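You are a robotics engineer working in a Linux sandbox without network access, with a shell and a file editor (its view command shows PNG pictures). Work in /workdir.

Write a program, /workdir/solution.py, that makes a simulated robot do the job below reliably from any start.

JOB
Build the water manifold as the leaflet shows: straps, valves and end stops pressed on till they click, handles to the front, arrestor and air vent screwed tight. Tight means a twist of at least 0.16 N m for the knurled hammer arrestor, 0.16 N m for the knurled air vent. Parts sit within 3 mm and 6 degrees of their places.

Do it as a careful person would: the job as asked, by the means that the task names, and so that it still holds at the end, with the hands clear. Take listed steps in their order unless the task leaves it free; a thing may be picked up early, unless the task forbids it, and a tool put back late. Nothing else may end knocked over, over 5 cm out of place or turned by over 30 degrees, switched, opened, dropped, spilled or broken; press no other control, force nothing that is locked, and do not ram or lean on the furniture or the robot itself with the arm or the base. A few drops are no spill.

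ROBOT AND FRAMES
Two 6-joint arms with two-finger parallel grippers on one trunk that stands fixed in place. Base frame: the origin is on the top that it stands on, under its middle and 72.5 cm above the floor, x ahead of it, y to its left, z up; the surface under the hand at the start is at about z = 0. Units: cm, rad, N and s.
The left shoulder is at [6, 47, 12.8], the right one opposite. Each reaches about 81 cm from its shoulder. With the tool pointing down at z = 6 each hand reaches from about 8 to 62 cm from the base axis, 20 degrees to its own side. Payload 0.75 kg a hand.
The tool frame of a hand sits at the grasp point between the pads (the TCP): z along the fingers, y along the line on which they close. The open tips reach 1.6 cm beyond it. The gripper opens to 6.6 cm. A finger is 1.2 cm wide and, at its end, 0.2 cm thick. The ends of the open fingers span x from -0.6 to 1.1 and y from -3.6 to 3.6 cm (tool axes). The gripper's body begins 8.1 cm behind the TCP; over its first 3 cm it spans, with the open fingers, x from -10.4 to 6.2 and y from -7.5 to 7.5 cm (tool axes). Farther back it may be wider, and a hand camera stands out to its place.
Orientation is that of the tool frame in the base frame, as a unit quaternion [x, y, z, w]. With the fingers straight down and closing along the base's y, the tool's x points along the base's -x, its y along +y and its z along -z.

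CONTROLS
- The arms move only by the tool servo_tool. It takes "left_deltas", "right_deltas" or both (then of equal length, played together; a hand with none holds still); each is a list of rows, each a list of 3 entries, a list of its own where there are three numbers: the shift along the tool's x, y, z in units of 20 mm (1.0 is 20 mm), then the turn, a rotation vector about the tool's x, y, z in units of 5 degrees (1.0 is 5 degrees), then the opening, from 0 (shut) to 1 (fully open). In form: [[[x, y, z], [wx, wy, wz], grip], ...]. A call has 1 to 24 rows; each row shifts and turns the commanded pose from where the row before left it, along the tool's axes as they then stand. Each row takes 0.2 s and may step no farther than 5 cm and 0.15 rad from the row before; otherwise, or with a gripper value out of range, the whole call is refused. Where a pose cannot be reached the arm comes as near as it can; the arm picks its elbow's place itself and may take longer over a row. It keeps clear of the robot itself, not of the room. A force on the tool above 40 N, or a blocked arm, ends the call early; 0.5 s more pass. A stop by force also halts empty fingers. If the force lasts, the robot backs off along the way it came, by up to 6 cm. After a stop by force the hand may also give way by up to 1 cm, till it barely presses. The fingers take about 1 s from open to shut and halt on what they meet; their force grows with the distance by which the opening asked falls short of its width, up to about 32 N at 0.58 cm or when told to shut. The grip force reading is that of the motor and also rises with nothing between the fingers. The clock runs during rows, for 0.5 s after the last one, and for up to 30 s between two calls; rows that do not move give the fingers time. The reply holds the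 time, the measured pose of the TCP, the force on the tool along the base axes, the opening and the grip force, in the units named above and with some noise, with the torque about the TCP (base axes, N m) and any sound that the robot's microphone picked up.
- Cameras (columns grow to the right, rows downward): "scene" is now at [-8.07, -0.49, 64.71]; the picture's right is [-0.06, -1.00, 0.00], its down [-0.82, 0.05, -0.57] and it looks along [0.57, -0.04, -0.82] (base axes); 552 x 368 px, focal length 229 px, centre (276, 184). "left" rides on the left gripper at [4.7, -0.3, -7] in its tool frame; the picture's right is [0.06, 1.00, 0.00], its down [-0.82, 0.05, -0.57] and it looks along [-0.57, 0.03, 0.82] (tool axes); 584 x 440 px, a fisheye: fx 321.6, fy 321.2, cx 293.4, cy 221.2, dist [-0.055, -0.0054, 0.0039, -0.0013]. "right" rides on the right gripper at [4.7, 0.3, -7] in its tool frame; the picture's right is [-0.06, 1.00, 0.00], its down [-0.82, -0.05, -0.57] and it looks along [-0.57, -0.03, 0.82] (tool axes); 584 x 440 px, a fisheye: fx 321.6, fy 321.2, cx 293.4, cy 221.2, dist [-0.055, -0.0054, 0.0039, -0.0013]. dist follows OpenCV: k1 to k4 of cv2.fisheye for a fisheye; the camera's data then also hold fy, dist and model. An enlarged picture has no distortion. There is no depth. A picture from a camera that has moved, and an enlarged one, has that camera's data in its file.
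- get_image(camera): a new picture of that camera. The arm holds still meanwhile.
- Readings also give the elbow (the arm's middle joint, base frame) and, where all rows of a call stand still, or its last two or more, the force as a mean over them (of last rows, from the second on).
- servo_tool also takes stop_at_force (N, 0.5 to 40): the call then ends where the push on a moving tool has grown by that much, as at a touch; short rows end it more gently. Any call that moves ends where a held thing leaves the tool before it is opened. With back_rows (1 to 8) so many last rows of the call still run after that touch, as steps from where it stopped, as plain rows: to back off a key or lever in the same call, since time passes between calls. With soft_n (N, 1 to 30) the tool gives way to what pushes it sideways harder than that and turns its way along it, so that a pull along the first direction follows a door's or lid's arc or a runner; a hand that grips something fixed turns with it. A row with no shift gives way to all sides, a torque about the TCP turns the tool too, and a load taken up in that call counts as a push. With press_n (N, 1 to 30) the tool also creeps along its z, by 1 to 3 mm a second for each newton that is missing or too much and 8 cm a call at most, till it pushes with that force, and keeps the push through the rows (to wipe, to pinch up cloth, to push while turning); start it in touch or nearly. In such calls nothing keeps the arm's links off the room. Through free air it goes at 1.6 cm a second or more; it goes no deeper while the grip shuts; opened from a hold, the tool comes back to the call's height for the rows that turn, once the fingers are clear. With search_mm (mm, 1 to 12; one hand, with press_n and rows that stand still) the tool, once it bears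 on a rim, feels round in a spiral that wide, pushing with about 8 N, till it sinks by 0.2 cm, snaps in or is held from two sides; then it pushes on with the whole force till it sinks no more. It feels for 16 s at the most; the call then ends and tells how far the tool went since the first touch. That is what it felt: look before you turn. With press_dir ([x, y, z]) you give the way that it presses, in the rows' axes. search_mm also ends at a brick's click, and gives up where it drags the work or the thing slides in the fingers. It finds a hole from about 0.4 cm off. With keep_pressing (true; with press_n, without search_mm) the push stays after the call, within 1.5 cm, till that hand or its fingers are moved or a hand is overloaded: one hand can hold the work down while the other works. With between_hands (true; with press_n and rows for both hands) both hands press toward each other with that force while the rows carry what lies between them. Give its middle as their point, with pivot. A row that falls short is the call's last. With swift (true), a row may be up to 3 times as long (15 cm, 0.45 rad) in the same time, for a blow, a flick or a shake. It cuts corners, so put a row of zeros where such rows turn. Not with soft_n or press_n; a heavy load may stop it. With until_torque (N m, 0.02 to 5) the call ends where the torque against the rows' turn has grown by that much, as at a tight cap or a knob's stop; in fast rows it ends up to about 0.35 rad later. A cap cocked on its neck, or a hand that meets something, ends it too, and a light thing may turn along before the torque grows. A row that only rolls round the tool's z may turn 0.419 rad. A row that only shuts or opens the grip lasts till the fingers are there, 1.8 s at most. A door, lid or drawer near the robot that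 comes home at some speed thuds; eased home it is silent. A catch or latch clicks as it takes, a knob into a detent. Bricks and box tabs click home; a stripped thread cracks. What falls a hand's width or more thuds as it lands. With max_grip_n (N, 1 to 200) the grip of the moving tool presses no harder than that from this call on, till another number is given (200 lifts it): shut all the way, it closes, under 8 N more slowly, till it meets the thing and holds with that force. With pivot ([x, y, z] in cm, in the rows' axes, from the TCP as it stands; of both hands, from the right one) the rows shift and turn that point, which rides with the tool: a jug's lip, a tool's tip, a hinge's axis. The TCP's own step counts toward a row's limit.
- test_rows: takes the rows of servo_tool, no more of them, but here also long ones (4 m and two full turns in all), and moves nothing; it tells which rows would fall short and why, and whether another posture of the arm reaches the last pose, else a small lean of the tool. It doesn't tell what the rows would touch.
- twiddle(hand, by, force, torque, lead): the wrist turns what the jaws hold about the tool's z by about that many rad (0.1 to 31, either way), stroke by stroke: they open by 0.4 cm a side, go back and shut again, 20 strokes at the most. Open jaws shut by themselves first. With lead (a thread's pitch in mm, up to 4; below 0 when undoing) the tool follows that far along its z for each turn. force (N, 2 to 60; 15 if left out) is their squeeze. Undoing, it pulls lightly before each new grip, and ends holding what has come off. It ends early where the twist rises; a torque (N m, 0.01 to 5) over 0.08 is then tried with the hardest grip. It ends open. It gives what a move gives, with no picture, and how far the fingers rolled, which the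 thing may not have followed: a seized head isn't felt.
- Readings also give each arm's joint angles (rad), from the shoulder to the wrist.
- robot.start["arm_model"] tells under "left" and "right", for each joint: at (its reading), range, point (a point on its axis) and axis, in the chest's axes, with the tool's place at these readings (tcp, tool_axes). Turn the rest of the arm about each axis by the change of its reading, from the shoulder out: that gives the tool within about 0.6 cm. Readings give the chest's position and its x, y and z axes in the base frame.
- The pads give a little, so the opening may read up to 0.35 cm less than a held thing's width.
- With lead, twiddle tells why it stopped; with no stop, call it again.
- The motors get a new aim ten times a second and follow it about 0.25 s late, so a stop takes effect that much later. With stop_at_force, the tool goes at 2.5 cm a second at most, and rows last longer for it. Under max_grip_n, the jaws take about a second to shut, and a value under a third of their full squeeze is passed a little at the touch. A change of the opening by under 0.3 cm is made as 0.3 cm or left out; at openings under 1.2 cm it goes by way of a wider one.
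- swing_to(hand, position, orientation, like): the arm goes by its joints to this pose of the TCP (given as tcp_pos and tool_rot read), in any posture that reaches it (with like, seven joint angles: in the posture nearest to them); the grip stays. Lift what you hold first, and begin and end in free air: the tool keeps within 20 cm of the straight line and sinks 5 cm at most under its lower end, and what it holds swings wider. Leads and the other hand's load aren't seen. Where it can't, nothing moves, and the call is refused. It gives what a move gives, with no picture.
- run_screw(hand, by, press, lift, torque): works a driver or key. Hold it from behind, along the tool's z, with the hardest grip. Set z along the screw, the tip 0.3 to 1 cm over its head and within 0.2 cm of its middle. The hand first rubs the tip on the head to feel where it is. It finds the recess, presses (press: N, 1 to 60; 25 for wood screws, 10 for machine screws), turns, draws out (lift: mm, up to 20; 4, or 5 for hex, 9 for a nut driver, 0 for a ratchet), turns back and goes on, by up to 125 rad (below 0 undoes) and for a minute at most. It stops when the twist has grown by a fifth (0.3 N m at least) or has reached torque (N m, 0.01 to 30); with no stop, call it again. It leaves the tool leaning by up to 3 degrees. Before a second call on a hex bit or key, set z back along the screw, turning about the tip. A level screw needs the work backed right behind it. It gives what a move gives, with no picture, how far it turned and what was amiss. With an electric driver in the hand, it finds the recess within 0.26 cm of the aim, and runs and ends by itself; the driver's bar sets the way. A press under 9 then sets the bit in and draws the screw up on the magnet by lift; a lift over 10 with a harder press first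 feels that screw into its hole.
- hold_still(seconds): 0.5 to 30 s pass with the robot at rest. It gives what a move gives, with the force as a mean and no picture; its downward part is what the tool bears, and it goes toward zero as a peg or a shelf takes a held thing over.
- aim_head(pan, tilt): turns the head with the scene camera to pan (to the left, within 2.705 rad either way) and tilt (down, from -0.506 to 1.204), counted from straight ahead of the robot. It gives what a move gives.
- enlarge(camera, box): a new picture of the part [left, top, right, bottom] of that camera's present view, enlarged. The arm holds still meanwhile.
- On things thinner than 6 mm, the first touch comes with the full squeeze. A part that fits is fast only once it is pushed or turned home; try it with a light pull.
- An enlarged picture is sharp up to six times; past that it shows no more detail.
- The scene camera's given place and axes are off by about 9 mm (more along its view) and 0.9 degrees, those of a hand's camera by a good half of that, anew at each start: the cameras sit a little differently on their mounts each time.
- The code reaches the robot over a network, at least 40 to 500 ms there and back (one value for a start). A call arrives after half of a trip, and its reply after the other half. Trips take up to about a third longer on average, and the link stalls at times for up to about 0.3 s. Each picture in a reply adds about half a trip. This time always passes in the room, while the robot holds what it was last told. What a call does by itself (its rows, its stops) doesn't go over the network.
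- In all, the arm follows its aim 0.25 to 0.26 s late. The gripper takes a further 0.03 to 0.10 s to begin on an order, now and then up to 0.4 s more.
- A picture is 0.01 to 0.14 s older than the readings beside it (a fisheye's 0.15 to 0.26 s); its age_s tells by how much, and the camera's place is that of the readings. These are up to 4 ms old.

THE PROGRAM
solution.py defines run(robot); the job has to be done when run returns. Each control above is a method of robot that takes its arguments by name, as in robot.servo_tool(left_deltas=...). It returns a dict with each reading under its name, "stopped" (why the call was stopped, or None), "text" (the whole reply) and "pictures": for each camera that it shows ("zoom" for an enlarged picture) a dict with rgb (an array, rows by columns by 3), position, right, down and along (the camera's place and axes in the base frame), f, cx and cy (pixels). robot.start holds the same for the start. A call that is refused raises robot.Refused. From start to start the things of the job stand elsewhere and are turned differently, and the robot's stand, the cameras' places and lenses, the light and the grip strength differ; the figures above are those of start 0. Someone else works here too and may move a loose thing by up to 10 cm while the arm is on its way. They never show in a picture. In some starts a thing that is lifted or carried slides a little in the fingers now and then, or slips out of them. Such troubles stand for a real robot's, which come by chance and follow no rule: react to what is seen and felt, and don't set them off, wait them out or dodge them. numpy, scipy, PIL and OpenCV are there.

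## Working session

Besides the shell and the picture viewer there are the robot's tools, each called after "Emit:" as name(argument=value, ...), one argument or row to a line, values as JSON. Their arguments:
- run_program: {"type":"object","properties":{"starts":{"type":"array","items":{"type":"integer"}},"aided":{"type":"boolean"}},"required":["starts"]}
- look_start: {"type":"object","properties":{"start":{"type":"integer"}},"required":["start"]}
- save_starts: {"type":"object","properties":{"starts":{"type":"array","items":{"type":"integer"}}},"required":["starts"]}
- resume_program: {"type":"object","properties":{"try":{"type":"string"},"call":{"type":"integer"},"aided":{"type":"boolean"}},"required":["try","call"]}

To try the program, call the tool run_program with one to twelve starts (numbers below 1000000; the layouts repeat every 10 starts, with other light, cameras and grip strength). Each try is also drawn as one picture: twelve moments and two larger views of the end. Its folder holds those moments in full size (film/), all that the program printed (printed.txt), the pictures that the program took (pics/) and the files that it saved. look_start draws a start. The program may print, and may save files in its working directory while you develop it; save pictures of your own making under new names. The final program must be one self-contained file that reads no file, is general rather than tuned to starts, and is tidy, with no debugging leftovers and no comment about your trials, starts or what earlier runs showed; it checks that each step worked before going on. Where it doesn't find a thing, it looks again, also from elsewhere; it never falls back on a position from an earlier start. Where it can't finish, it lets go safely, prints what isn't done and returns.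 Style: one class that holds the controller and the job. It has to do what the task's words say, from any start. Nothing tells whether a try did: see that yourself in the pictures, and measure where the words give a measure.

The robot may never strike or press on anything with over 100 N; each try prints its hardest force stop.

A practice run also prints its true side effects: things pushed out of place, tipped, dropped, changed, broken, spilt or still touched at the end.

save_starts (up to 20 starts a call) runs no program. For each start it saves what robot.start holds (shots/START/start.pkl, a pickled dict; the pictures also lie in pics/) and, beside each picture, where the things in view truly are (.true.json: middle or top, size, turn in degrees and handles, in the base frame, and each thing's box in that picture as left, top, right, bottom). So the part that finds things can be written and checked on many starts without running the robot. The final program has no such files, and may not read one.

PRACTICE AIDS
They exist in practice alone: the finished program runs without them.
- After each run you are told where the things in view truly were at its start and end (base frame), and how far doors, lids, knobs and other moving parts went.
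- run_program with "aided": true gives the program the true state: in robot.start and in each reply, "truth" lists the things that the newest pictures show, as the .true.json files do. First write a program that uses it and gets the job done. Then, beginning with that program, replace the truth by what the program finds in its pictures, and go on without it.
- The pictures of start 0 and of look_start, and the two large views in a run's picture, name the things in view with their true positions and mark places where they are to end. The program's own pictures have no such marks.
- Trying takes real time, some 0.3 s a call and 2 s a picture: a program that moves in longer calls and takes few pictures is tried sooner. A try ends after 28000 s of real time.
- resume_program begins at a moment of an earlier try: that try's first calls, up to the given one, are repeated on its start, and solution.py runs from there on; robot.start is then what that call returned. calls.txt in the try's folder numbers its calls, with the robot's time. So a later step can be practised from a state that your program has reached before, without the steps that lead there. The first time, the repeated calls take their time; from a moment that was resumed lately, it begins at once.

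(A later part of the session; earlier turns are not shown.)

```bash
cd /workdir && wc -l src/* tools/*.py && cat src/10_geom* src/20_parts*
```

```text
   280 src/10_geom.py
    73 src/20_parts.py
   136 src/30_fit.py
   216 src/35_search.py
    99 src/40_arm.py
   172 src/50_belief.py
   161 src/55_plan.py
   181 src/60_control.py
   237 src/70_sense.py
   449 src/80_job.py
    52 tools/ba.py
    45 tools/base.py
    10 tools/build.py
     9 tools/crop.py
    97 tools/devclass.py
    15 tools/dv.py
     4 tools/ed.py
    33 tools/fitvalve.py
    23 tools/mk_layouts.py
    12 tools/mont.py
    13 tools/off.py
    23 tools/offplan.py
    11 tools/offsurvey.py
    12 tools/plot.py
    35 tools/pm.py
    31 tools/rec.py
    12 tools/rec_cal.py
    15 tools/rec_col.py
    12 tools/rec_dbg.py
    23 tools/rec_score.py
    22 tools/rec_survey.py
    10 tools/rec_tab.py
     7 tools/rec_true.py
    15 tools/t1.py
    10 tools/t2.py
  2555 total
"""Builds the water manifold shown on the leaflet with two arms.

All lengths are in cm. Every part has a small solid model made of blocks and
cones. The models are matched to the edges in the camera pictures, which tells
where the parts are and where the hands truly are relative to them.
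"""
import contextlib
import itertools
import math
from collections import Counter
from types import SimpleNamespace

import cv2
import numpy as np
from scipy.spatial import cKDTree
from scipy.spatial.transform import Rotation


class Record(SimpleNamespace):
    """Named fields, compared by identity."""
    __eq__, __ne__, __hash__ = object.__eq__, object.__ne__, object.__hash__


# ---------------------------------------------------------------- rigid motion

X, Y, Z = np.eye(3)
DEG = math.pi / 180


def unit(v):
    return v / np.maximum(np.linalg.norm(v, axis=-1, keepdims=True), 1e-12)


def exp_rot(w):
    return cv2.Rodrigues(np.asarray(w, float))[0]


def log_rot(rot):
    return Rotation.from_matrix(rot).as_rotvec()


def pose(position=(0, 0, 0), rot=None):
    out = np.eye(4)
    out[:3, 3] = position
    if rot is not None:
        out[:3, :3] = rot
    return out


def turned(axis, angle):
    return pose(rot=exp_rot(axis * angle))


def inv(a):
    return pose(-a[:3, :3].T @ a[:3, 3], a[:3, :3].T)


def apply(a, points):
    return np.asarray(points) @ a[:3, :3].T + a[:3, 3]


def nudged(a, twist):
    """Shifts a pose and turns it about its own origin, both along the outer axes."""
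    return pose(a[:3, 3] + twist[:3], exp_rot(twist[3:]) @ a[:3, :3])


def offset(a, b):
    """The twist that nudges pose b to pose a."""
    return np.r_[a[:3, 3] - b[:3, 3], log_rot(a[:3, :3] @ b[:3, :3].T)]


def adjoint(a):
    """Takes a twist in the frame of pose a to a twist about the outer origin."""
    rot = a[:3, :3]
    return np.block([[rot, np.cross(a[:3, 3], rot.T).T], [np.zeros((3, 3)), rot]])


def lifted(a, height):
    return pose(Z * height) @ a


def aligning(a, b):
    """The shortest rotation that takes direction a to direction b."""
    axis = np.cross(a, b)
    return exp_rot(unit(axis) * math.atan2(np.linalg.norm(axis), a @ b))


def heading(v):
    return math.atan2(v[1], v[0])


def wrap(angle):
    return (angle + math.pi) % (2 * math.pi) - math.pi


# ---------------------------------------------------------------- solid models

OPAQUE, TABLE, WOOD, STEEL, BLUE, RED, BRASS, COPPER, BLACK, WHITE, BORE, PAPER = range(-1, 11)
CORNERS = np.array(list(itertools.product((0, 1), repeat=3)))
BLOCK_EDGES = np.array([(a, a + bit) for bit in (1, 2, 4) for a in range(8) if not a & bit])
BLOCK_FACES = np.array([(0, 1, 3, 2), (4, 6, 7, 5), (0, 4, 5, 1), (2, 3, 7, 6), (0, 2, 6, 4), (1, 5, 7, 3)])


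def block(material, xs, ys, zs, top=None):
    """A box, or with top = (xs, ys) a box that tapers from zs[0] to zs[1]."""
    spans = [(sorted(xs), sorted(ys)), tuple(map(sorted, top or (xs, ys)))]
    return [('block', material, [(spans[k][0][i], spans[k][1][j], zs[k]) for i, j, k in CORNERS])]


def lathe(material, profile, at=(0, 0, 0), axis=Z):
    """A solid of revolution through the (height, radius) pairs of the profile."""
    return [('cone', material, [*(np.array(at) + axis * z0), *axis, z1 - z0, r0, r1])
            for (z0, r0), (z1, r1) in zip(profile, profile[1:])]


def solid(*groups):
    pieces = [piece for group in groups for piece in group]
    blocks = [p for p in pieces if p[0] == 'block']
    cones = [p for p in pieces if p[0] == 'cone']
    return make_solid(np.array([p[2] for p in blocks], float).reshape(-1, 8, 3),
                      np.array([p[2] for p in cones], float).reshape(-1, 9), np.array([p[1] for p in blocks + cones]))


def make_solid(blocks, cones, materials):
    shape = Record(blocks=blocks, cones=cones, materials=materials)
    shape.skin = skin(shape)
    shape.bounds = np.where(CORNERS, shape.skin.max(0), shape.skin.min(0))
    return shape


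def skin(shape, spacing=0.7):
    """Points all over the surface of a solid."""
    def fractions(length):
        return np.linspace(0, 1, 2 + int(length / spacing))[:, None]

    points = []
    for a, b, c, d in shape.blocks[:, BLOCK_FACES].reshape(-1, 4, 3):
        u, v = fractions(np.linalg.norm(b - a)), fractions(np.linalg.norm(d - a))[:, None]
        points.append((a + (b - a) * u) * (1 - v) + (d + (c - d) * u) * v)
    for *frame, length, r0, r1 in shape.cones:
        turn, v = fractions(2 * math.pi * max(r0, r1)) * 2 * math.pi, fractions(length)[:, None]
        ring = (X * np.cos(turn) + Y * np.sin(turn)) @ aligning(Z, np.array(frame[3:])).T
        points.append(frame[:3] + v * length * frame[3:] + ring * (r0 + (r1 - r0) * v))
    points = np.concatenate([p.reshape(-1, 3) for p in points])
    return points[np.unique(np.round(points / (spacing / 2)), axis=0, return_index=True)[1]]


def spun(shape, at, turns):
    """A solid's pose in several evenly spaced headings."""
    middle = apply(at, Z * shape.bounds[:, 2].mean())
    return [pose(middle) @ turned(Z, 2 * math.pi * k / turns) @ pose(-middle) @ at for k in range(turns)]


def compose(items):
    """Puts (solid, pose) pairs into one world that rays can be cast into."""
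    blocks = np.concatenate([apply(at, s.blocks) for s, at in items])
    cones = np.concatenate([np.c_[apply(at, s.cones[:, :3]), s.cones[:, 3:6] @ at[:3, :3].T, s.cones[:, 6:]]
                            for s, at in items])
    owner = [[k] * len(s.blocks) for k, (s, _) in enumerate(items)]
    owner += [[k] * len(s.cones) for k, (s, _) in enumerate(items)]
    material = [s.materials[:len(s.blocks)] for s, _ in items] + [s.materials[len(s.blocks):] for s, _ in items]
    faces = blocks[:, BLOCK_FACES]
    middle = blocks.mean(1)
    normal = unit(np.cross(faces[:, :, 2] - faces[:, :, 0], faces[:, :, 3] - faces[:, :, 1]))
    normal *= np.sign(((faces.mean(2) - middle[:, None]) * normal).sum(2))[..., None]
    return Record(blocks=blocks, cones=cones, normal=normal, level=(normal * faces.mean(2)).sum(2),
                  owner=np.array(sum(owner, []) + [-1]), material=np.concatenate(material + [[TABLE]]),
                  middle=np.r_[middle, cones[:, :3] + cones[:, 3:6] * cones[:, 6:7] / 2],
                  radius=np.r_[np.linalg.norm(blocks - middle[:, None], axis=2).max(1),
                               np.hypot(cones[:, 6] / 2, cones[:, 7:].max(1))])


def cast(world, origin, rays):
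    """For unit rays: the piece that each meets first (-1: none), how far, and the normal there."""
    towards = world.middle - origin
    least = np.sqrt(np.maximum((towards ** 2).sum(1) - world.radius ** 2, 0))
    least[least == 0] = -np.inf
    piece, ray = np.nonzero(towards @ rays.T >= least[:, None])
    count = len(world.blocks)
    split = np.searchsorted(piece, count)
    with np.errstate(divide='ignore', invalid='ignore'):
        b, d = piece[:split], rays[ray[:split]]
        slope = np.einsum('kfc,kc->kf', world.normal[b], d)
        t = (world.level - world.normal @ origin)[b] / slope
        entering = np.where(slope < 0, t, -np.inf)
        t_block = entering.max(1)
        t_block[t_block > np.where(slope >= 0, t, np.inf).min(1)] = np.inf
        n_block = world.normal[b, entering.argmax(1)]

        cone, d = world.cones[piece[split:] - count], rays[ray[split:]]
        start, axis, length, r0 = origin - cone[:, :3], cone[:, 3:6], cone[:, 6], cone[:, 7]
        taper = (cone[:, 8] - r0) / length
        sz, dz = (start * axis).sum(1), (d * axis).sum(1)
        sr, dr = start - axis * sz[:, None], d - axis * dz[:, None]
        qa = (dr * dr).sum(1) - (taper * dz) ** 2
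        qb = (sr * dr).sum(1) - (r0 + taper * sz) * taper * dz
        qc = (sr * sr).sum(1) - (r0 + taper * sz) ** 2
        t_side = (-qb - np.sqrt(qb * qb - qa * qc)) / qa
        on_side = (sz + t_side * dz >= 0) & (sz + t_side * dz <= length)
        t_cap = (np.where(dz > 0, 0, length) - sz) / dz
        on_cap = (qa * t_cap + 2 * qb) * t_cap + qc <= 0
        t_cone = np.where(on_cap, t_cap, np.where(on_side, t_side, np.inf))
        n_cone = np.where(on_cap[:, None], -axis * np.sign(dz)[:, None],
                          unit(unit(sr + dr * t_side[:, None]) - axis * taper[:, None]))
    t = np.r_[t_block, t_cone]
    order = np.flatnonzero((t > 0) & np.isfinite(t))
    order = order[np.argsort(-t[order])]
    met, far, normal = np.full(len(rays), -1), np.full(len(rays), 1e3), np.tile(Z, (len(rays), 1))
    met[ray[order]], far[ray[order]], normal[ray[order]] = piece[order], t[order], np.r_[n_block, n_cone][order]
    return met, far, normal


def spread(counts):
    """For each of several lines, its index and evenly spaced fractions along it."""
    counts = np.maximum(counts, 1).astype(int)
    index = np.repeat(np.arange(len(counts)), counts)
    return index, (np.arange(len(index)) - np.repeat(np.cumsum(counts) - counts, counts) + 0.5) / counts[index]


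def outline(world, origin, spacing, chosen):
    """Points, tangents and pieces along the edges and contours of the chosen pieces, `spacing` rad apart."""
    count = len(world.blocks)
    step = spacing * np.maximum(np.linalg.norm(world.middle - origin, axis=1), 5)
    b, c = np.flatnonzero(chosen[:count]), np.flatnonzero(chosen[count:])
    cone = world.cones[c]
    axis, length, radii = cone[:, 3:6], cone[:, 6], cone[:, 7:]
    ends = np.stack([cone[:, :3], cone[:, :3] + axis * length[:, None]], 1)
    view = origin - cone[:, :3]
    height = (view * axis).sum(1)
    across = view - axis * height[:, None]
    u = unit(across + 1e-9)
    v = np.cross(axis, u)
    cosine = (radii[:, 0] + (radii[:, 1] - radii[:, 0]) / length * height) / (np.linalg.norm(across, axis=1) + 1e-9)
    seen = np.abs(cosine) < 1
    lines, pieces = [world.blocks[b][:, BLOCK_EDGES].reshape(-1, 2, 3)], [np.repeat(b, 12)]
    for side in (1, -1):
        radial = u * cosine[:, None] + v * side * np.sqrt(np.maximum(1 - cosine ** 2, 0))[:, None]
        lines.append((ends + radii[:, :, None] * radial[:, None])[seen])
        pieces.append(c[seen] + count)
    lines, pieces = np.concatenate(lines), np.concatenate(pieces)
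    along = lines[:, 1] - lines[:, 0]
    k, t = spread(np.round(np.linalg.norm(along, axis=1) / step[pieces]))
    rim, turn = spread(np.round(2 * math.pi * radii / step[c + count, None]).ravel())
    cos, sin = np.cos(2 * math.pi * turn)[:, None], np.sin(2 * math.pi * turn)[:, None]
    ring = ends.reshape(-1, 3)[rim] + radii.ravel()[rim, None] * (u[rim // 2] * cos + v[rim // 2] * sin)
    return (np.r_[lines[k, 0] + along[k] * t[:, None], ring],
            np.r_[unit(along[k]), v[rim // 2] * cos - u[rim // 2] * sin],
            np.r_[pieces[k], c[rim // 2] + count])


# ---------------------------------------------------------------- cameras

def camera_pose(picture):
    axes = np.c_[picture['right'], picture['down'], picture['along']]
    return pose(picture['position'], Rotation.from_matrix(axes).as_matrix())


def project(view, points):
    local = apply(inv(view.pose), points)
    return local[..., :2] / np.maximum(local[..., 2:], 1e-3) * view.f + view.centre


def rays_through(view, pixels):
    flat = (np.asarray(pixels, float) - view.centre) / view.f
    return unit(np.concatenate([flat, np.ones_like(flat[..., :1])], -1)) @ view.pose[:3, :3].T


def on_level(view, pixels, height):
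    rays = rays_through(view, pixels)
    return view.pose[:3, 3] + rays * (height - view.pose[2, 3]) / rays[..., 2:]


def in_frame(view, pixels, margin=0):
    size = view.rgb.shape[1::-1]
    return ((pixels >= margin) & (pixels <= np.array(size) - 1 - margin)).all(-1)


def sample(image, pixels):
    pixels = np.asarray(pixels, np.float32)
    return cv2.remap(image, pixels[..., 0], pixels[..., 1], cv2.INTER_LINEAR, borderMode=cv2.BORDER_REPLICATE)


# ---------------------------------------------------------------- the parts
# A part's frame lies in the middle of its foot; on the board, x runs to the right and y to the back.

PORT_PITCH, BAR_ROW, POST_X = 5.4, 4.2, 14.85
UPRIGHT = pose()
HOLES = [pose((x, y, 0.4)) for y in (-5, 0, 5) for x in (-2.5, 2.5)]


def board_solid():
    pieces = [block(WOOD, (-18, 18), (-8.48, 8.48), (0, 1.8)),
              block(BLUE, (-4.48, 4.48), (6.48, 8.15), (1.75, 1.81)),
              block(RED, (-4.48, 4.48), (-6.48, -8.15), (1.75, 1.81))]
    for side in (1, -1):
        xs, x = (side * 13.45, side * 16.6), side * POST_X
        pieces += [block(STEEL, xs, ys, (2.78, 4)) for ys in ((-6.6, -5.6), (-2.8, 2.8), (5.6, 6.6))]
        pieces += [block(STEEL, xs, (-6.6, 6.6), (1.8, 2.78)),
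                   block(STEEL, (side * 16.1, side * 16.6), (-6.6, 6.6), (2.78, 4)),
                   block(STEEL, (x - 1.12, x + 1.12), (-1.12, 1.12), (4, 5.4)),
                   block(STEEL, (x - 0.52, x + 0.52), (-0.52, 0.52), (5.4, 6.7))]
    return solid(*pieces)


def bar_solid(colour):
    stubs = [lathe(COPPER, [(2.5, 0.77), (4.62, 0.77), (4.72, 0.67)], X * PORT_PITCH * k) for k in (-2, -1, 0, 1)]
    return solid(block(colour, (-16, 16), (-1.28, 1.28), (0, 2.5)), *stubs,
                 lathe(BRASS, [(2.5, 0.77), (3.83, 0.77), (3.93, 0.67)], X * PORT_PITCH * 2))


def valve_solid(colour):
    return solid(lathe(WHITE, [(0, 1.27), (0.15, 1.27)]), lathe(BRASS, [(0.15, 1.34), (5.85, 1.34)]),
                 lathe(WHITE, [(5.85, 1.27), (6, 1.27)]), lathe(BORE, [(-0.005, 0.8), (6.005, 0.8)]),
                 lathe(BRASS, [(1.2, 0.49), (1.96, 0.49)], Z * 3, -Y),
                 block(colour, (-0.57, 0.57), (-1.96, -2.635), (1.47, 4.53)))


def pipe_solid(colour):
    return solid(lathe(colour, [(0, 0.77), (9, 0.77)]), lathe(BORE, [(-0.005, 0.575), (9.005, 0.575)]))


def lying(height, radius, slope=0.0, roll=0.0):
    """The pose of a round part that lies along x with its middle over the origin."""
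    return pose(Z * radius) @ turned(Y, math.pi / 2 + slope) @ turned(Z, roll) @ pose(-Z * height / 2)


def kind(shape, colours, *rests):
    """rests: the ways in which it can rest on a table, each with the range of headings worth trying."""
    return Record(solid=shape, colours=np.atleast_1d(colours), rests=[(at, span * DEG) for at, span in rests])


KINDS = {
    'board': kind(board_solid(), WOOD, (UPRIGHT, 360)),
    'leaflet': kind(solid(block(PAPER, (-21, 21), (0, 0.3), (0.2, 25.9), ((-21, 21), (14.85, 15.15)))),
                    PAPER, (turned(Z, -105 * DEG), 30)),
    'rack': kind(solid(block(WOOD, (-4.7, 4.7), (-7.2, 7.2), (0, 2.97))), WOOD, (UPRIGHT, 180)),
    'strap': kind(solid(*[block(BLACK, (s * 0.55, s * 6.37), (-1.19, 1.19), (0, 1.37)) for s in (1, -1)],
                        *[block(BLACK, (-0.55, 0.55), (s * 0.55, s * 1.19), (0, 1.37)) for s in (1, -1)]),
                  BLACK, (UPRIGHT, 180)),
    'end stop': kind(solid(lathe(WHITE, [(0, 1.27), (0.15, 1.27)]), lathe(BRASS, [(0.15, 1.33), (2.62, 1.33), (2.93, 1.03)])),
                     BRASS, (UPRIGHT, 0), (lying(2.93, 1.35), 360)),
    'vent': kind(solid(lathe(BRASS, [(0, 1.59), (1.93, 1.59)]),
                       lathe(STEEL, [(1.93, 1.59), (2.4, 1.78), (5.72, 1.78), (6.22, 1.375)]),
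                       lathe(RED, [(6.22, 0.485), (7.15, 0.485)])),
                 [BRASS, RED], (UPRIGHT, 0), (lying(7.15, 1.8), 360)),
    'arrestor': kind(solid(lathe(BRASS, [(0, 1.595), (1.77, 1.595)]),
                           lathe(COPPER, [(1.77, 1.33), (9.53, 1.33), (10.03, 1.2), (10.43, 0.85), (10.68, 0.28)])),
                     COPPER, (UPRIGHT, 0), (lying(10.7, 1.5, 2 * DEG), 360))}
for name, colour in (('blue', BLUE), ('red', RED)):
    KINDS[f'{name} bar'] = kind(bar_solid(colour), colour, (UPRIGHT, 360), *[
        (pose(Z * 1.28) @ turned(X, side * math.pi / 2) @ pose(-Z * 1.25), 360) for side in (1, -1)])
    KINDS[f'{name} valve'] = kind(valve_solid(colour), BRASS, (UPRIGHT, 360), (lying(6, 1.35, 0, 17 * DEG), 360))
    KINDS[f'{name} pipe'] = kind(pipe_solid(colour), colour, (lying(9, 0.8), 180), (UPRIGHT, 0))
```

```bash
cd /workdir && cat src/30_fit* src/35_search*
```

```text
# ---------------------------------------------------------------- matching models to pictures

# Per material, from TABLE to PAPER: the middle and half range of its hue, its saturations and its brightnesses.
LOOKS = np.array([(0, 180, 0, 0.19, 70, 999), (38, 8, 0.21, 0.56, 30, 205), (0, 180, 0, 0.2, 35, 999),
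                  (216, 14, 0.3, 9, 12, 999), (4, 8, 0.3, 9, 15, 999), (43, 9, 0.53, 9, 22, 999),
                  (21, 10, 0.5, 9, 18, 999), (0, 180, 0, 0.2, 0, 65), (0, 180, 0, 0.24, 95, 999),
                  (0, 180, 0, 9, 0, 48), (0, 180, 0, 9, 0, 999)], np.float32)
TABLE_COLOUR = np.array([113, 124, 112], np.float32)


def tones(rgb):
    """Hue, saturation and brightness; highlights get back some of the saturation that they lose."""
    rgb = np.ascontiguousarray(rgb, np.float32)
    bright = rgb.max(-1)
    saturation = (bright - rgb.min(-1)) / (bright + 15)
    saturation += np.maximum(saturation - 0.11, 0) * np.maximum(bright - 170, 0) / 22
    return np.stack([cv2.cvtColor(rgb, cv2.COLOR_RGB2HSV)[..., 0], saturation, bright], -1)


def likeness(tone, material):
    """How well colours suit materials, from 0 to 1. Glare suits any metal."""
    hue, span, dullest, purest, darkest, brightest = np.moveaxis(LOOKS[material], -1, 0)
    h, s, v = np.moveaxis(tone, -1, 0)
    away = (np.maximum(np.abs((h - hue + 180) % 360 - 180) - span, 0) / 4) ** 2
    away += ((s - np.clip(s, dullest, purest)) / 0.06) ** 2 + ((v - np.clip(v, darkest, brightest)) / (4 + v / 9)) ** 2
    return np.maximum(1 / (1 + away), np.isin(material, (BRASS, COPPER)) * np.clip((v - 170) / 30, 0, 0.8))


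def make_view(picture, at):
    return Record(pose=at, f=picture['f'], centre=np.array([picture['cx'], picture['cy']]) - 0.5,
                  rgb=cv2.GaussianBlur(picture['rgb'].astype(np.float32), (0, 0), 0.7))


def balanced(view, camera):
    """Evens out a camera's colour cast, learnt from its first view, and each view's exposure, going by the table."""
    pixels = np.stack(np.meshgrid(*(np.arange(0, size, 6) for size in view.rgb.shape[1::-1])), -1)
    rgb, spot = view.rgb[::6, ::6], on_level(view, pixels, 0)
    rgb = rgb[(np.abs(spot[..., :2] - (26, 0)) < (28, 44)).all(-1) & (rgb[..., 1] > 55)]
    tints = rgb / rgb[:, 1:2]
    if camera.tint is None:
        camera.tint = TABLE_COLOUR / TABLE_COLOUR[1]
        for span in (0.2, 0.1, 0.06, 0.04):
            near = np.abs(tints - camera.tint).max(1) < span
            camera.tint = np.median(tints[near], 0) if near.any() else camera.tint
    near = np.abs(tints - camera.tint).max(1) < 0.035
    if near.sum() > 0.06 * pixels[..., 0].size:
        camera.gain = (TABLE_COLOUR[1] / np.median(rgb[near, 1])) ** 0.7
    view.rgb *= TABLE_COLOUR / TABLE_COLOUR[1] / camera.tint * camera.gain
    view.tone = tones(view.rgb)
    return view


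def visible_edges(view, world, wanted, spacing=6, clear=3.5):
    """The model edges of the wanted bodies that should show in the view, with the material on either side."""
    origin = view.pose[:3, 3]
    centre = apply(inv(view.pose), world.middle)
    near = np.linalg.norm(centre[:, :2], axis=1) - world.radius * 2.5 < centre[:, 2] * 1000 / view.f
    point, tangent, piece = outline(world, origin, spacing / view.f, np.isin(world.owner[:-1], wanted) & near)
    pixel = project(view, point)
    keep = in_frame(view, pixel, 6) & ((point - origin) @ view.pose[:3, 2] > 2)
    point, tangent, piece, pixel = point[keep], tangent[keep], piece[keep], pixel[keep]
    distance = np.linalg.norm(point - origin, axis=1)
    keep = cast(world, origin, unit(point - origin))[1] > distance - 0.03
    point, tangent, piece, pixel, distance = point[keep], tangent[keep], piece[keep], pixel[keep], distance[keep]
    along = unit(project(view, point + tangent * 0.01) - pixel)
    across = along[:, ::-1] * (1, -1)
    probes = pixel[:, None] + across[:, None] * np.array([-clear, -0.4, 0.4, clear])[:, None]
    met, far, normal = cast(world, origin, rays_through(view, probes.reshape(-1, 2)))
    met, far, normal = met.reshape(-1, 4), far.reshape(-1, 4), normal.reshape(-1, 4, 3)
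    material = world.material[met]
    step = np.abs(far[:, 1] - far[:, 2]) > 0.5
    crease = (normal[:, 1] * normal[:, 2]).sum(1) < 0.5
    differ = material[:, 1] != material[:, 2]
    keep = (differ | step | crease) & (met[:, 1:3] == piece[:, None]).any(1)
    keep &= (material[:, 0] == material[:, 1]) & (material[:, 3] == material[:, 2])
    keep &= (material >= 0).all(1)
    keep &= differ | ((normal[:, :2].prod(1).sum(1) > 0.8) & (normal[:, 2:].prod(1).sum(1) > 0.8))
    return Record(point=point[keep], across=across[keep], sides=material[keep, 1:3], piece=piece[keep],
                  owner=world.owner[piece[keep]], weight=np.where(differ, 1.0, 0.35)[keep])


def edge_candidates(view, edges, reach, count=4):
    """The likeliest places of each model edge in the picture, as offsets across it, and their merits."""
    pad = 4
    steps = np.arange(-reach - pad, reach + pad + 1)
    line = project(view, edges.point)[:, None] + edges.across[:, None] * steps[:, None]
    along = (edges.across[:, ::-1] * (1, -1))[:, None]
    rgb = sum(sample(view.rgb, line + along * k) for k in (-1.5, 0, 1.5)) / 3
    tone = tones(rgb)
    slope = np.linalg.norm(rgb[:, 2:] - rgb[:, :-2], axis=2)
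    before, at, after = (slope[:, pad - 1 + k:slope.shape[1] - pad + 1 + k] for k in (-1, 0, 1))
    first, second = tone[:, 1:-2 * pad + 1], tone[:, 2 * pad - 1:-1]
    contrast = at / (rgb[:, pad:-pad].mean(2) + 30)
    merit = contrast ** 2 / (contrast ** 2 + 0.08 ** 2) * (at > before) * (at >= after)
    merit *= np.sqrt(likeness(first, edges.sides[:, :1]) * likeness(second, edges.sides[:, 1:]))
    merit *= in_frame(view, line[:, pad:-pad], 3) * (0.5 + 0.5 * np.minimum(contrast / 0.4, 1))
    place = steps[pad:-pad] + np.clip(0.5 * (after - before) / np.maximum(2 * at - before - after, 1e-3), -0.5, 0.5)
    best = np.argsort(-merit, axis=1)[:, :count]
    return np.take_along_axis(place, best, 1), np.take_along_axis(merit, best, 1)


def edge_gradient(view, edges):
    """How many pixels each edge point moves across its edge per cm of shift."""
    local = apply(inv(view.pose), edges.point)
    flat = local[:, :2] / local[:, 2:]
    return np.c_[edges.across, -(edges.across * flat).sum(1)] * view.f / local[:, 2:] @ view.pose[:3, :3].T


def best_shift(view, edges, reach):
    """The shift in pixels that puts the most model edges between the right colours."""
    keep = np.flatnonzero(edges.sides[:, 0] != edges.sides[:, 1])
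    keep = keep[::len(keep) // 400 + 1]
    if len(keep) < 8:
        return np.zeros(2)
    pixel, across, sides = project(view, edges.point[keep]), edges.across[keep], edges.sides[keep]
    steps = np.arange(-reach, reach + 1, 3)
    shifts = np.stack(np.meshgrid(steps, steps), -1).reshape(-1, 2)
    score = np.zeros(len(shifts))
    for material in np.unique(sides):
        like = likeness(view.tone, material)
        for side, sign in ((0, 1), (1, -1)):
            mine = sides[:, side] == material
            if mine.any():
                at, out = pixel[mine, None] + shifts, across[mine, None] * 3.5 * sign
                score += (sample(like, at - out) - sample(like, at + out)).sum(0)
    return shifts[np.argmax(score * (1 - 0.15 * (shifts ** 2).sum(1) / reach ** 2))]


def soft_match(place, merit, predicted, blur):
    """Weighs each edge's candidates by merit and nearness: the pull on the edge and its weight."""
    gap = place - predicted[:, None]
    share = merit * np.exp(-0.5 * (gap / blur) ** 2)
    total = share.sum(1)
    return (share * gap).sum(1) / (total + 1e-12), total / (total + 0.15)


# ---------------------------------------------------------------- searching a picture for parts

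STRAY = 0.3  # how well a pixel is explained by something unknown
SURE = 0.66  # the least that counts as a find


def mosaic(whole, tiles, f=720):
    """One sharp picture out of a camera's whole picture and enlarged parts of it."""
    scale = f / whole['f']
    size = tuple(int(n * scale) for n in whole['rgb'].shape[1::-1])
    centre = np.array([whole['cx'], whole['cy']]) * scale

    def spread_out(picture, layer):
        zoom = f / picture['f']
        shift = centre - 0.5 - zoom * (np.array([picture['cx'], picture['cy']]) - 0.5)
        return cv2.warpAffine(layer.astype(np.float32), np.c_[np.eye(2) * zoom, shift], size, flags=cv2.INTER_CUBIC)

    rough = spread_out(whole, whole['rgb'])
    sharp = rough.copy()
    for tile in tiles:
        rgb = spread_out(tile, tile['rgb'])
        inside = cv2.erode(spread_out(tile, np.ones(tile['rgb'].shape[:2])), np.ones((5, 5))) > 0.5
        sharp[inside] = rgb[inside] * rough[inside].mean() / rgb[inside].mean()
    return dict(whole, rgb=np.clip(sharp, 0, 255), f=f, cx=centre[0], cy=centre[1])


def table_top(view):
    """The least and greatest x at which a view shows the table's colour."""
    rgb = cv2.blur(view.rgb, (6, 6))[::6, ::6]
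    alike = np.abs(rgb / (rgb[..., 1:2] + 0.1) - TABLE_COLOUR / TABLE_COLOUR[1]).max(2) < 0.065
    rows, cols = np.nonzero(cv2.morphologyEx((alike & (rgb[..., 1] > 55)).astype(np.uint8), cv2.MORPH_OPEN, np.ones((5, 5))))
    return np.percentile(on_level(view, np.c_[cols, rows] * 6, 0)[:, 0], (0.1, 99.9))


def make_canvas(view, items, grain=0.22):
    """A coarse copy of a view that records how well the things placed so far explain each pixel."""
    origin = view.pose[:3, 3]
    scale = min(1.0, 1.2 * origin[2] / grain / view.f)
    rgb = cv2.resize(view.rgb, None, fx=scale, fy=scale, interpolation=cv2.INTER_AREA)
    canvas = Record(pose=view.pose, f=view.f * scale, centre=(view.centre + 0.5) * scale - 0.5, grain=grain,
                    view=view, items=[])
    tone = tones(rgb)
    canvas.like = np.stack([likeness(tone, material) for material in range(PAPER + 1)], -1)
    around = cv2.medianBlur(np.minimum(tone[..., 2], 255).astype(np.uint8), 41)
    tint = cv2.GaussianBlur(rgb / (rgb[..., 1:2] + 1) * TABLE_COLOUR[1] / TABLE_COLOUR, (0, 0), 1)
    shade = np.clip((1.025 - tint[..., [0, 2]].mean(2)) / 0.03, 0, 1) * (tone[..., 1] < 0.2) * (tone[..., 2] > 28)
    canvas.like[..., TABLE] = np.maximum(canvas.like[..., TABLE], shade) * np.clip(7 - 4.5 * tone[..., 2] / (around + 1.0), 0, 1)
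    canvas.like[..., PAPER] = np.maximum(canvas.like[..., TABLE], STRAY) + printed(rgb, grain) - 0.5
    canvas.rays = rays_through(canvas, np.stack(np.meshgrid(*map(np.arange, rgb.shape[1::-1])), -1))
    canvas.depth, canvas.material = np.full(rgb.shape[:2], 500.0), np.full(rgb.shape[:2], TABLE)
    canvas.explained = np.maximum(canvas.like[..., TABLE], STRAY)
    for shape, at in items:
        paint(canvas, shape, at)
    return canvas


def printed(rgb, grain):
    """How much each place looks like fine dark print on a light sheet."""
    grey = rgb.mean(2)
    sheet = cv2.morphologyEx(grey, cv2.MORPH_CLOSE, np.ones((5, 5)))
    ink = np.clip((sheet - grey) / (sheet + 20) - 0.05, 0, 0.15)
    return np.clip(cv2.GaussianBlur(ink, (0, 0), 0.9 / grain) * 30, 0, 1)


def stamp(canvas, shape, at, most=None):
    """The pixels that a solid covers (about `most` of them): rows, columns, materials, depths, and their area."""
    corners = project(canvas, apply(at, shape.bounds))
    low = np.maximum(corners.min(0), 0).astype(int)
    high = np.minimum(corners.max(0) + 2, canvas.depth.shape[::-1]).astype(int)
    step = 1 if most is None else 1 + int(math.sqrt(np.maximum(high - low, 0).prod() / most))
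    cols, rows = (a.ravel() for a in np.meshgrid(*(np.arange(a, b, step) for a, b in zip(low, high))))
    world = compose([(shape, at)])
    met, far, _ = cast(world, canvas.pose[:3, 3], canvas.rays[rows, cols])
    hit = met >= 0
    return rows[hit], cols[hit], world.material[met[hit]], far[hit], step * step


def paint(canvas, shape, at):
    canvas.items.append((shape, at))
    rows, cols, material, far, _ = stamp(canvas, shape, at)
    front = far < canvas.depth[rows, cols]
    rows, cols, material = rows[front], cols[front], material[front]
    canvas.depth[rows, cols], canvas.material[rows, cols] = far[front], material
    canvas.explained[rows, cols] = np.where(np.isin(material, (OPAQUE, PAPER)), 1,
                                            np.maximum(canvas.like[rows, cols, material], STRAY))


def gains(canvas, rows, cols, material, far):
    """How much better pixels would be explained by these materials, and whether they would show."""
    shows = (rows >= 0) & (rows < canvas.depth.shape[0]) & (cols >= 0) & (cols < canvas.depth.shape[1])
    rows, cols = rows * shows, cols * shows
    shows &= far < canvas.depth[rows, cols]
    return (canvas.like[rows, cols, material] - canvas.explained[rows, cols]) * shows, shows


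def gain_of(canvas, shape, at):
    """How many square cm more are explained by putting a solid there."""
    rows, cols, material, far, area = stamp(canvas, shape, at, 4000)
    return (gains(canvas, rows, cols, material, far)[0] * (far / canvas.f) ** 2).sum() * area


def appraise(canvas, shape, at):
    """Slides and turns a solid on its level till its outline fits. Returns that pose and how sure it is, 0 to 1."""
    rows, cols, material, far, _ = stamp(canvas, shape, at, 4000)
    shows = gains(canvas, rows, cols, material, far)[1]
    telling = shows & ~np.isin(material, (STEEL, WHITE))
    if not telling.any() or shows.mean() < 0.25:
        return at, 0.0
    colours = canvas.like[rows, cols, material][telling].mean()
    edges = visible_edges(canvas.view, compose([(shape, at)] + canvas.items), [0], 4)
    if len(edges.point) < 10 or colours < 0.3:
        return at, 0.0
    gradient, pixels_per_cm = edge_gradient(canvas.view, edges), canvas.view.f / far.mean()
    rates = np.c_[gradient[:, :2], np.cross(edges.point - at[:3, 3], gradient)[:, 2]]
    place, merit = edge_candidates(canvas.view, edges, round(0.6 * pixels_per_cm))
    change, finest = np.zeros(3), max(1.5, 0.008 * np.ptp(shape.bounds, axis=0).max() * pixels_per_cm)
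    for blur in np.geomspace(0.3 * pixels_per_cm, finest, 6):
        pull, weight = soft_match(place, merit, rates @ change, blur)
        change = posterior(np.diag([0.2, 0.2, 0.02]), rates, weight * edges.weight / blur ** 2, pull + rates @ change)[0]
    fit = np.average(soft_match(place, merit, rates @ change, finest)[1], weights=edges.weight)
    sure = min(colours / 0.75, 1) * min(fit / 0.75, 1) * (0.93 + 0.07 * at[2, 2])
    return nudged(at, np.r_[change[:2], 0, 0, 0, change[2]]), sure


def overlaps(shape, at, items):
    """Whether a good part of a solid would lie inside others."""
    core = apply(at, 0.7 * shape.skin + 0.3 * shape.bounds.mean(0))
    return any(within(apply(inv(there), core), other.bounds[0], other.bounds[7]).mean() > 0.12 for other, there in items)


def climb(canvas, shape, at, step):
    """Slides and turns a solid on its level for as long as that gains anything."""
    size = np.linalg.norm(np.ptp(apply(at, shape.bounds)[:, :2], axis=0)) / 2
    best = gain_of(canvas, shape, at)
    while step > 0.09:
        before = best
        for twist in np.diag([1, 1, 0, 0, 0, 1 / size])[[0, 1, 5]] * step:
            for tried in (nudged(at, twist), nudged(at, -twist)):
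                gain = gain_of(canvas, shape, tried)
                if gain > best:
                    at, best = tried, gain
                    break
        if best == before:
            step /= 2
    return at


def seeds(canvas, kind, count, allowed):
    """Pixels in the middle of unexplained patches of a kind's colours."""
    size = np.ptp(kind.solid.bounds, axis=0)
    blur = (np.clip(np.median(size) / 3, 0.6, 4) if size.max() > 12 else 0.6) / canvas.grain
    spare = np.maximum(canvas.like[..., kind.colours].max(2) - canvas.explained, 0)
    spare, found = cv2.GaussianBlur(spare, (0, 0), blur) * allowed, []
    while len(found) < count and spare.max() > 0.12:
        found.append(np.array(np.unravel_index(spare.argmax(), spare.shape)[::-1]))
        cv2.circle(spare, found[-1].tolist(), int(max(size.max() / 4, 2.2) / canvas.grain), 0, -1)
    return found


def proposals(canvas, kind, seed, level):
    """The likeliest poses in which a kind of part could rest on a level near a pixel."""
    size = np.ptp(kind.solid.bounds, axis=0).max()
    steps = np.unique(np.round(np.linspace(-1, 1, 17) * max(size * 0.5, 2) / canvas.grain).astype(int))
    shifts = np.stack(np.meshgrid(steps, steps), -1).reshape(-1, 2)
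    best = []
    for rest, span in kind.rests:
        scored = []
        for yaw in np.arange(0, span + 1e-3, np.clip(3 / size, 0.12, 0.5)):
            at = turned(Z, yaw) @ rest
            middle = apply(at, kind.solid.bounds.mean(0))
            at = pose(on_level(canvas, seed, level + middle[2]) - middle) @ at
            rows, cols, material, far, area = stamp(canvas, kind.solid, at, 700)
            gain = gains(canvas, rows + shifts[:, 1:], cols + shifts[:, :1], material, far)[0].sum(1) * area
            ends = on_level(canvas, [seed, seed + shifts[gain.argmax()]], level + middle[2])
            scored.append((gain.max(), pose(ends[1] - ends[0]) @ at, span))
        best.append(max(scored, key=lambda item: item[0]))
    out = []
    for gain, at, span in best:
        if gain > 0.75 * max(item[0] for item in best):
            out.append(climb(canvas, kind.solid, at, np.clip(size / 25, 0.2, 0.8)))
            if span > 1.5 * math.pi:
                others = spun(kind.solid, out[-1], 16 if size < 8 and at[2, 2] > 0.5 else 2)[1:]
                out.append(climb(canvas, kind.solid, max(others, key=lambda other: gain_of(canvas, kind.solid, other)), 0.2))
    return out


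def search(canvas, names, possible, levels, standing):
    """Finds parts of the named kinds, one for each mention, and paints them in. Returns names and poses.
    possible(points, level) tells how likely something rests at such places; standing are the solids known to be there."""
    missing, found, before = list(names), [], -1
    allowed = possible(on_level(canvas, np.stack(np.meshgrid(*map(np.arange, canvas.depth.shape[1::-1])), -1), 2), 0)
    while len(found) > before:
        before, tried = len(found), []
        for name, level in itertools.product(sorted(set(missing)), levels):
            kind = KINDS[name]
            rivals = sum(KINDS[other].colours[0] == kind.colours[0] for other in missing)
            tried += [(name, *appraise(canvas, kind.solid, at)) for seed in seeds(canvas, kind, rivals + 3, allowed)
                      if level == 0 or possible(on_level(canvas, seed, level + 1), level)
                      for at in proposals(canvas, kind, seed, level) if possible(at[:3, 3], level)]
        least = None
        while True:
            taken = standing + [(KINDS[name].solid, at) for name, at in found]
            rated = [(gain_of(canvas, KINDS[name].solid, at) * sure ** 2, sure, name, at) for name, at, sure in tried
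                     if name in missing and sure > SURE and not overlaps(KINDS[name].solid, at, taken)]
            rated = [item for item in rated if item[0] > 0.6]
            least = least or max((item[1] for item in rated), default=1) - 0.14
            rated = [item for item in rated if item[1] > least]
            if not rated:
                break
            name, at = max(rated, key=lambda item: item[0])[2:]
            found.append((name, at))
            paint(canvas, KINDS[name].solid, at)
            missing.remove(name)
    return found
```

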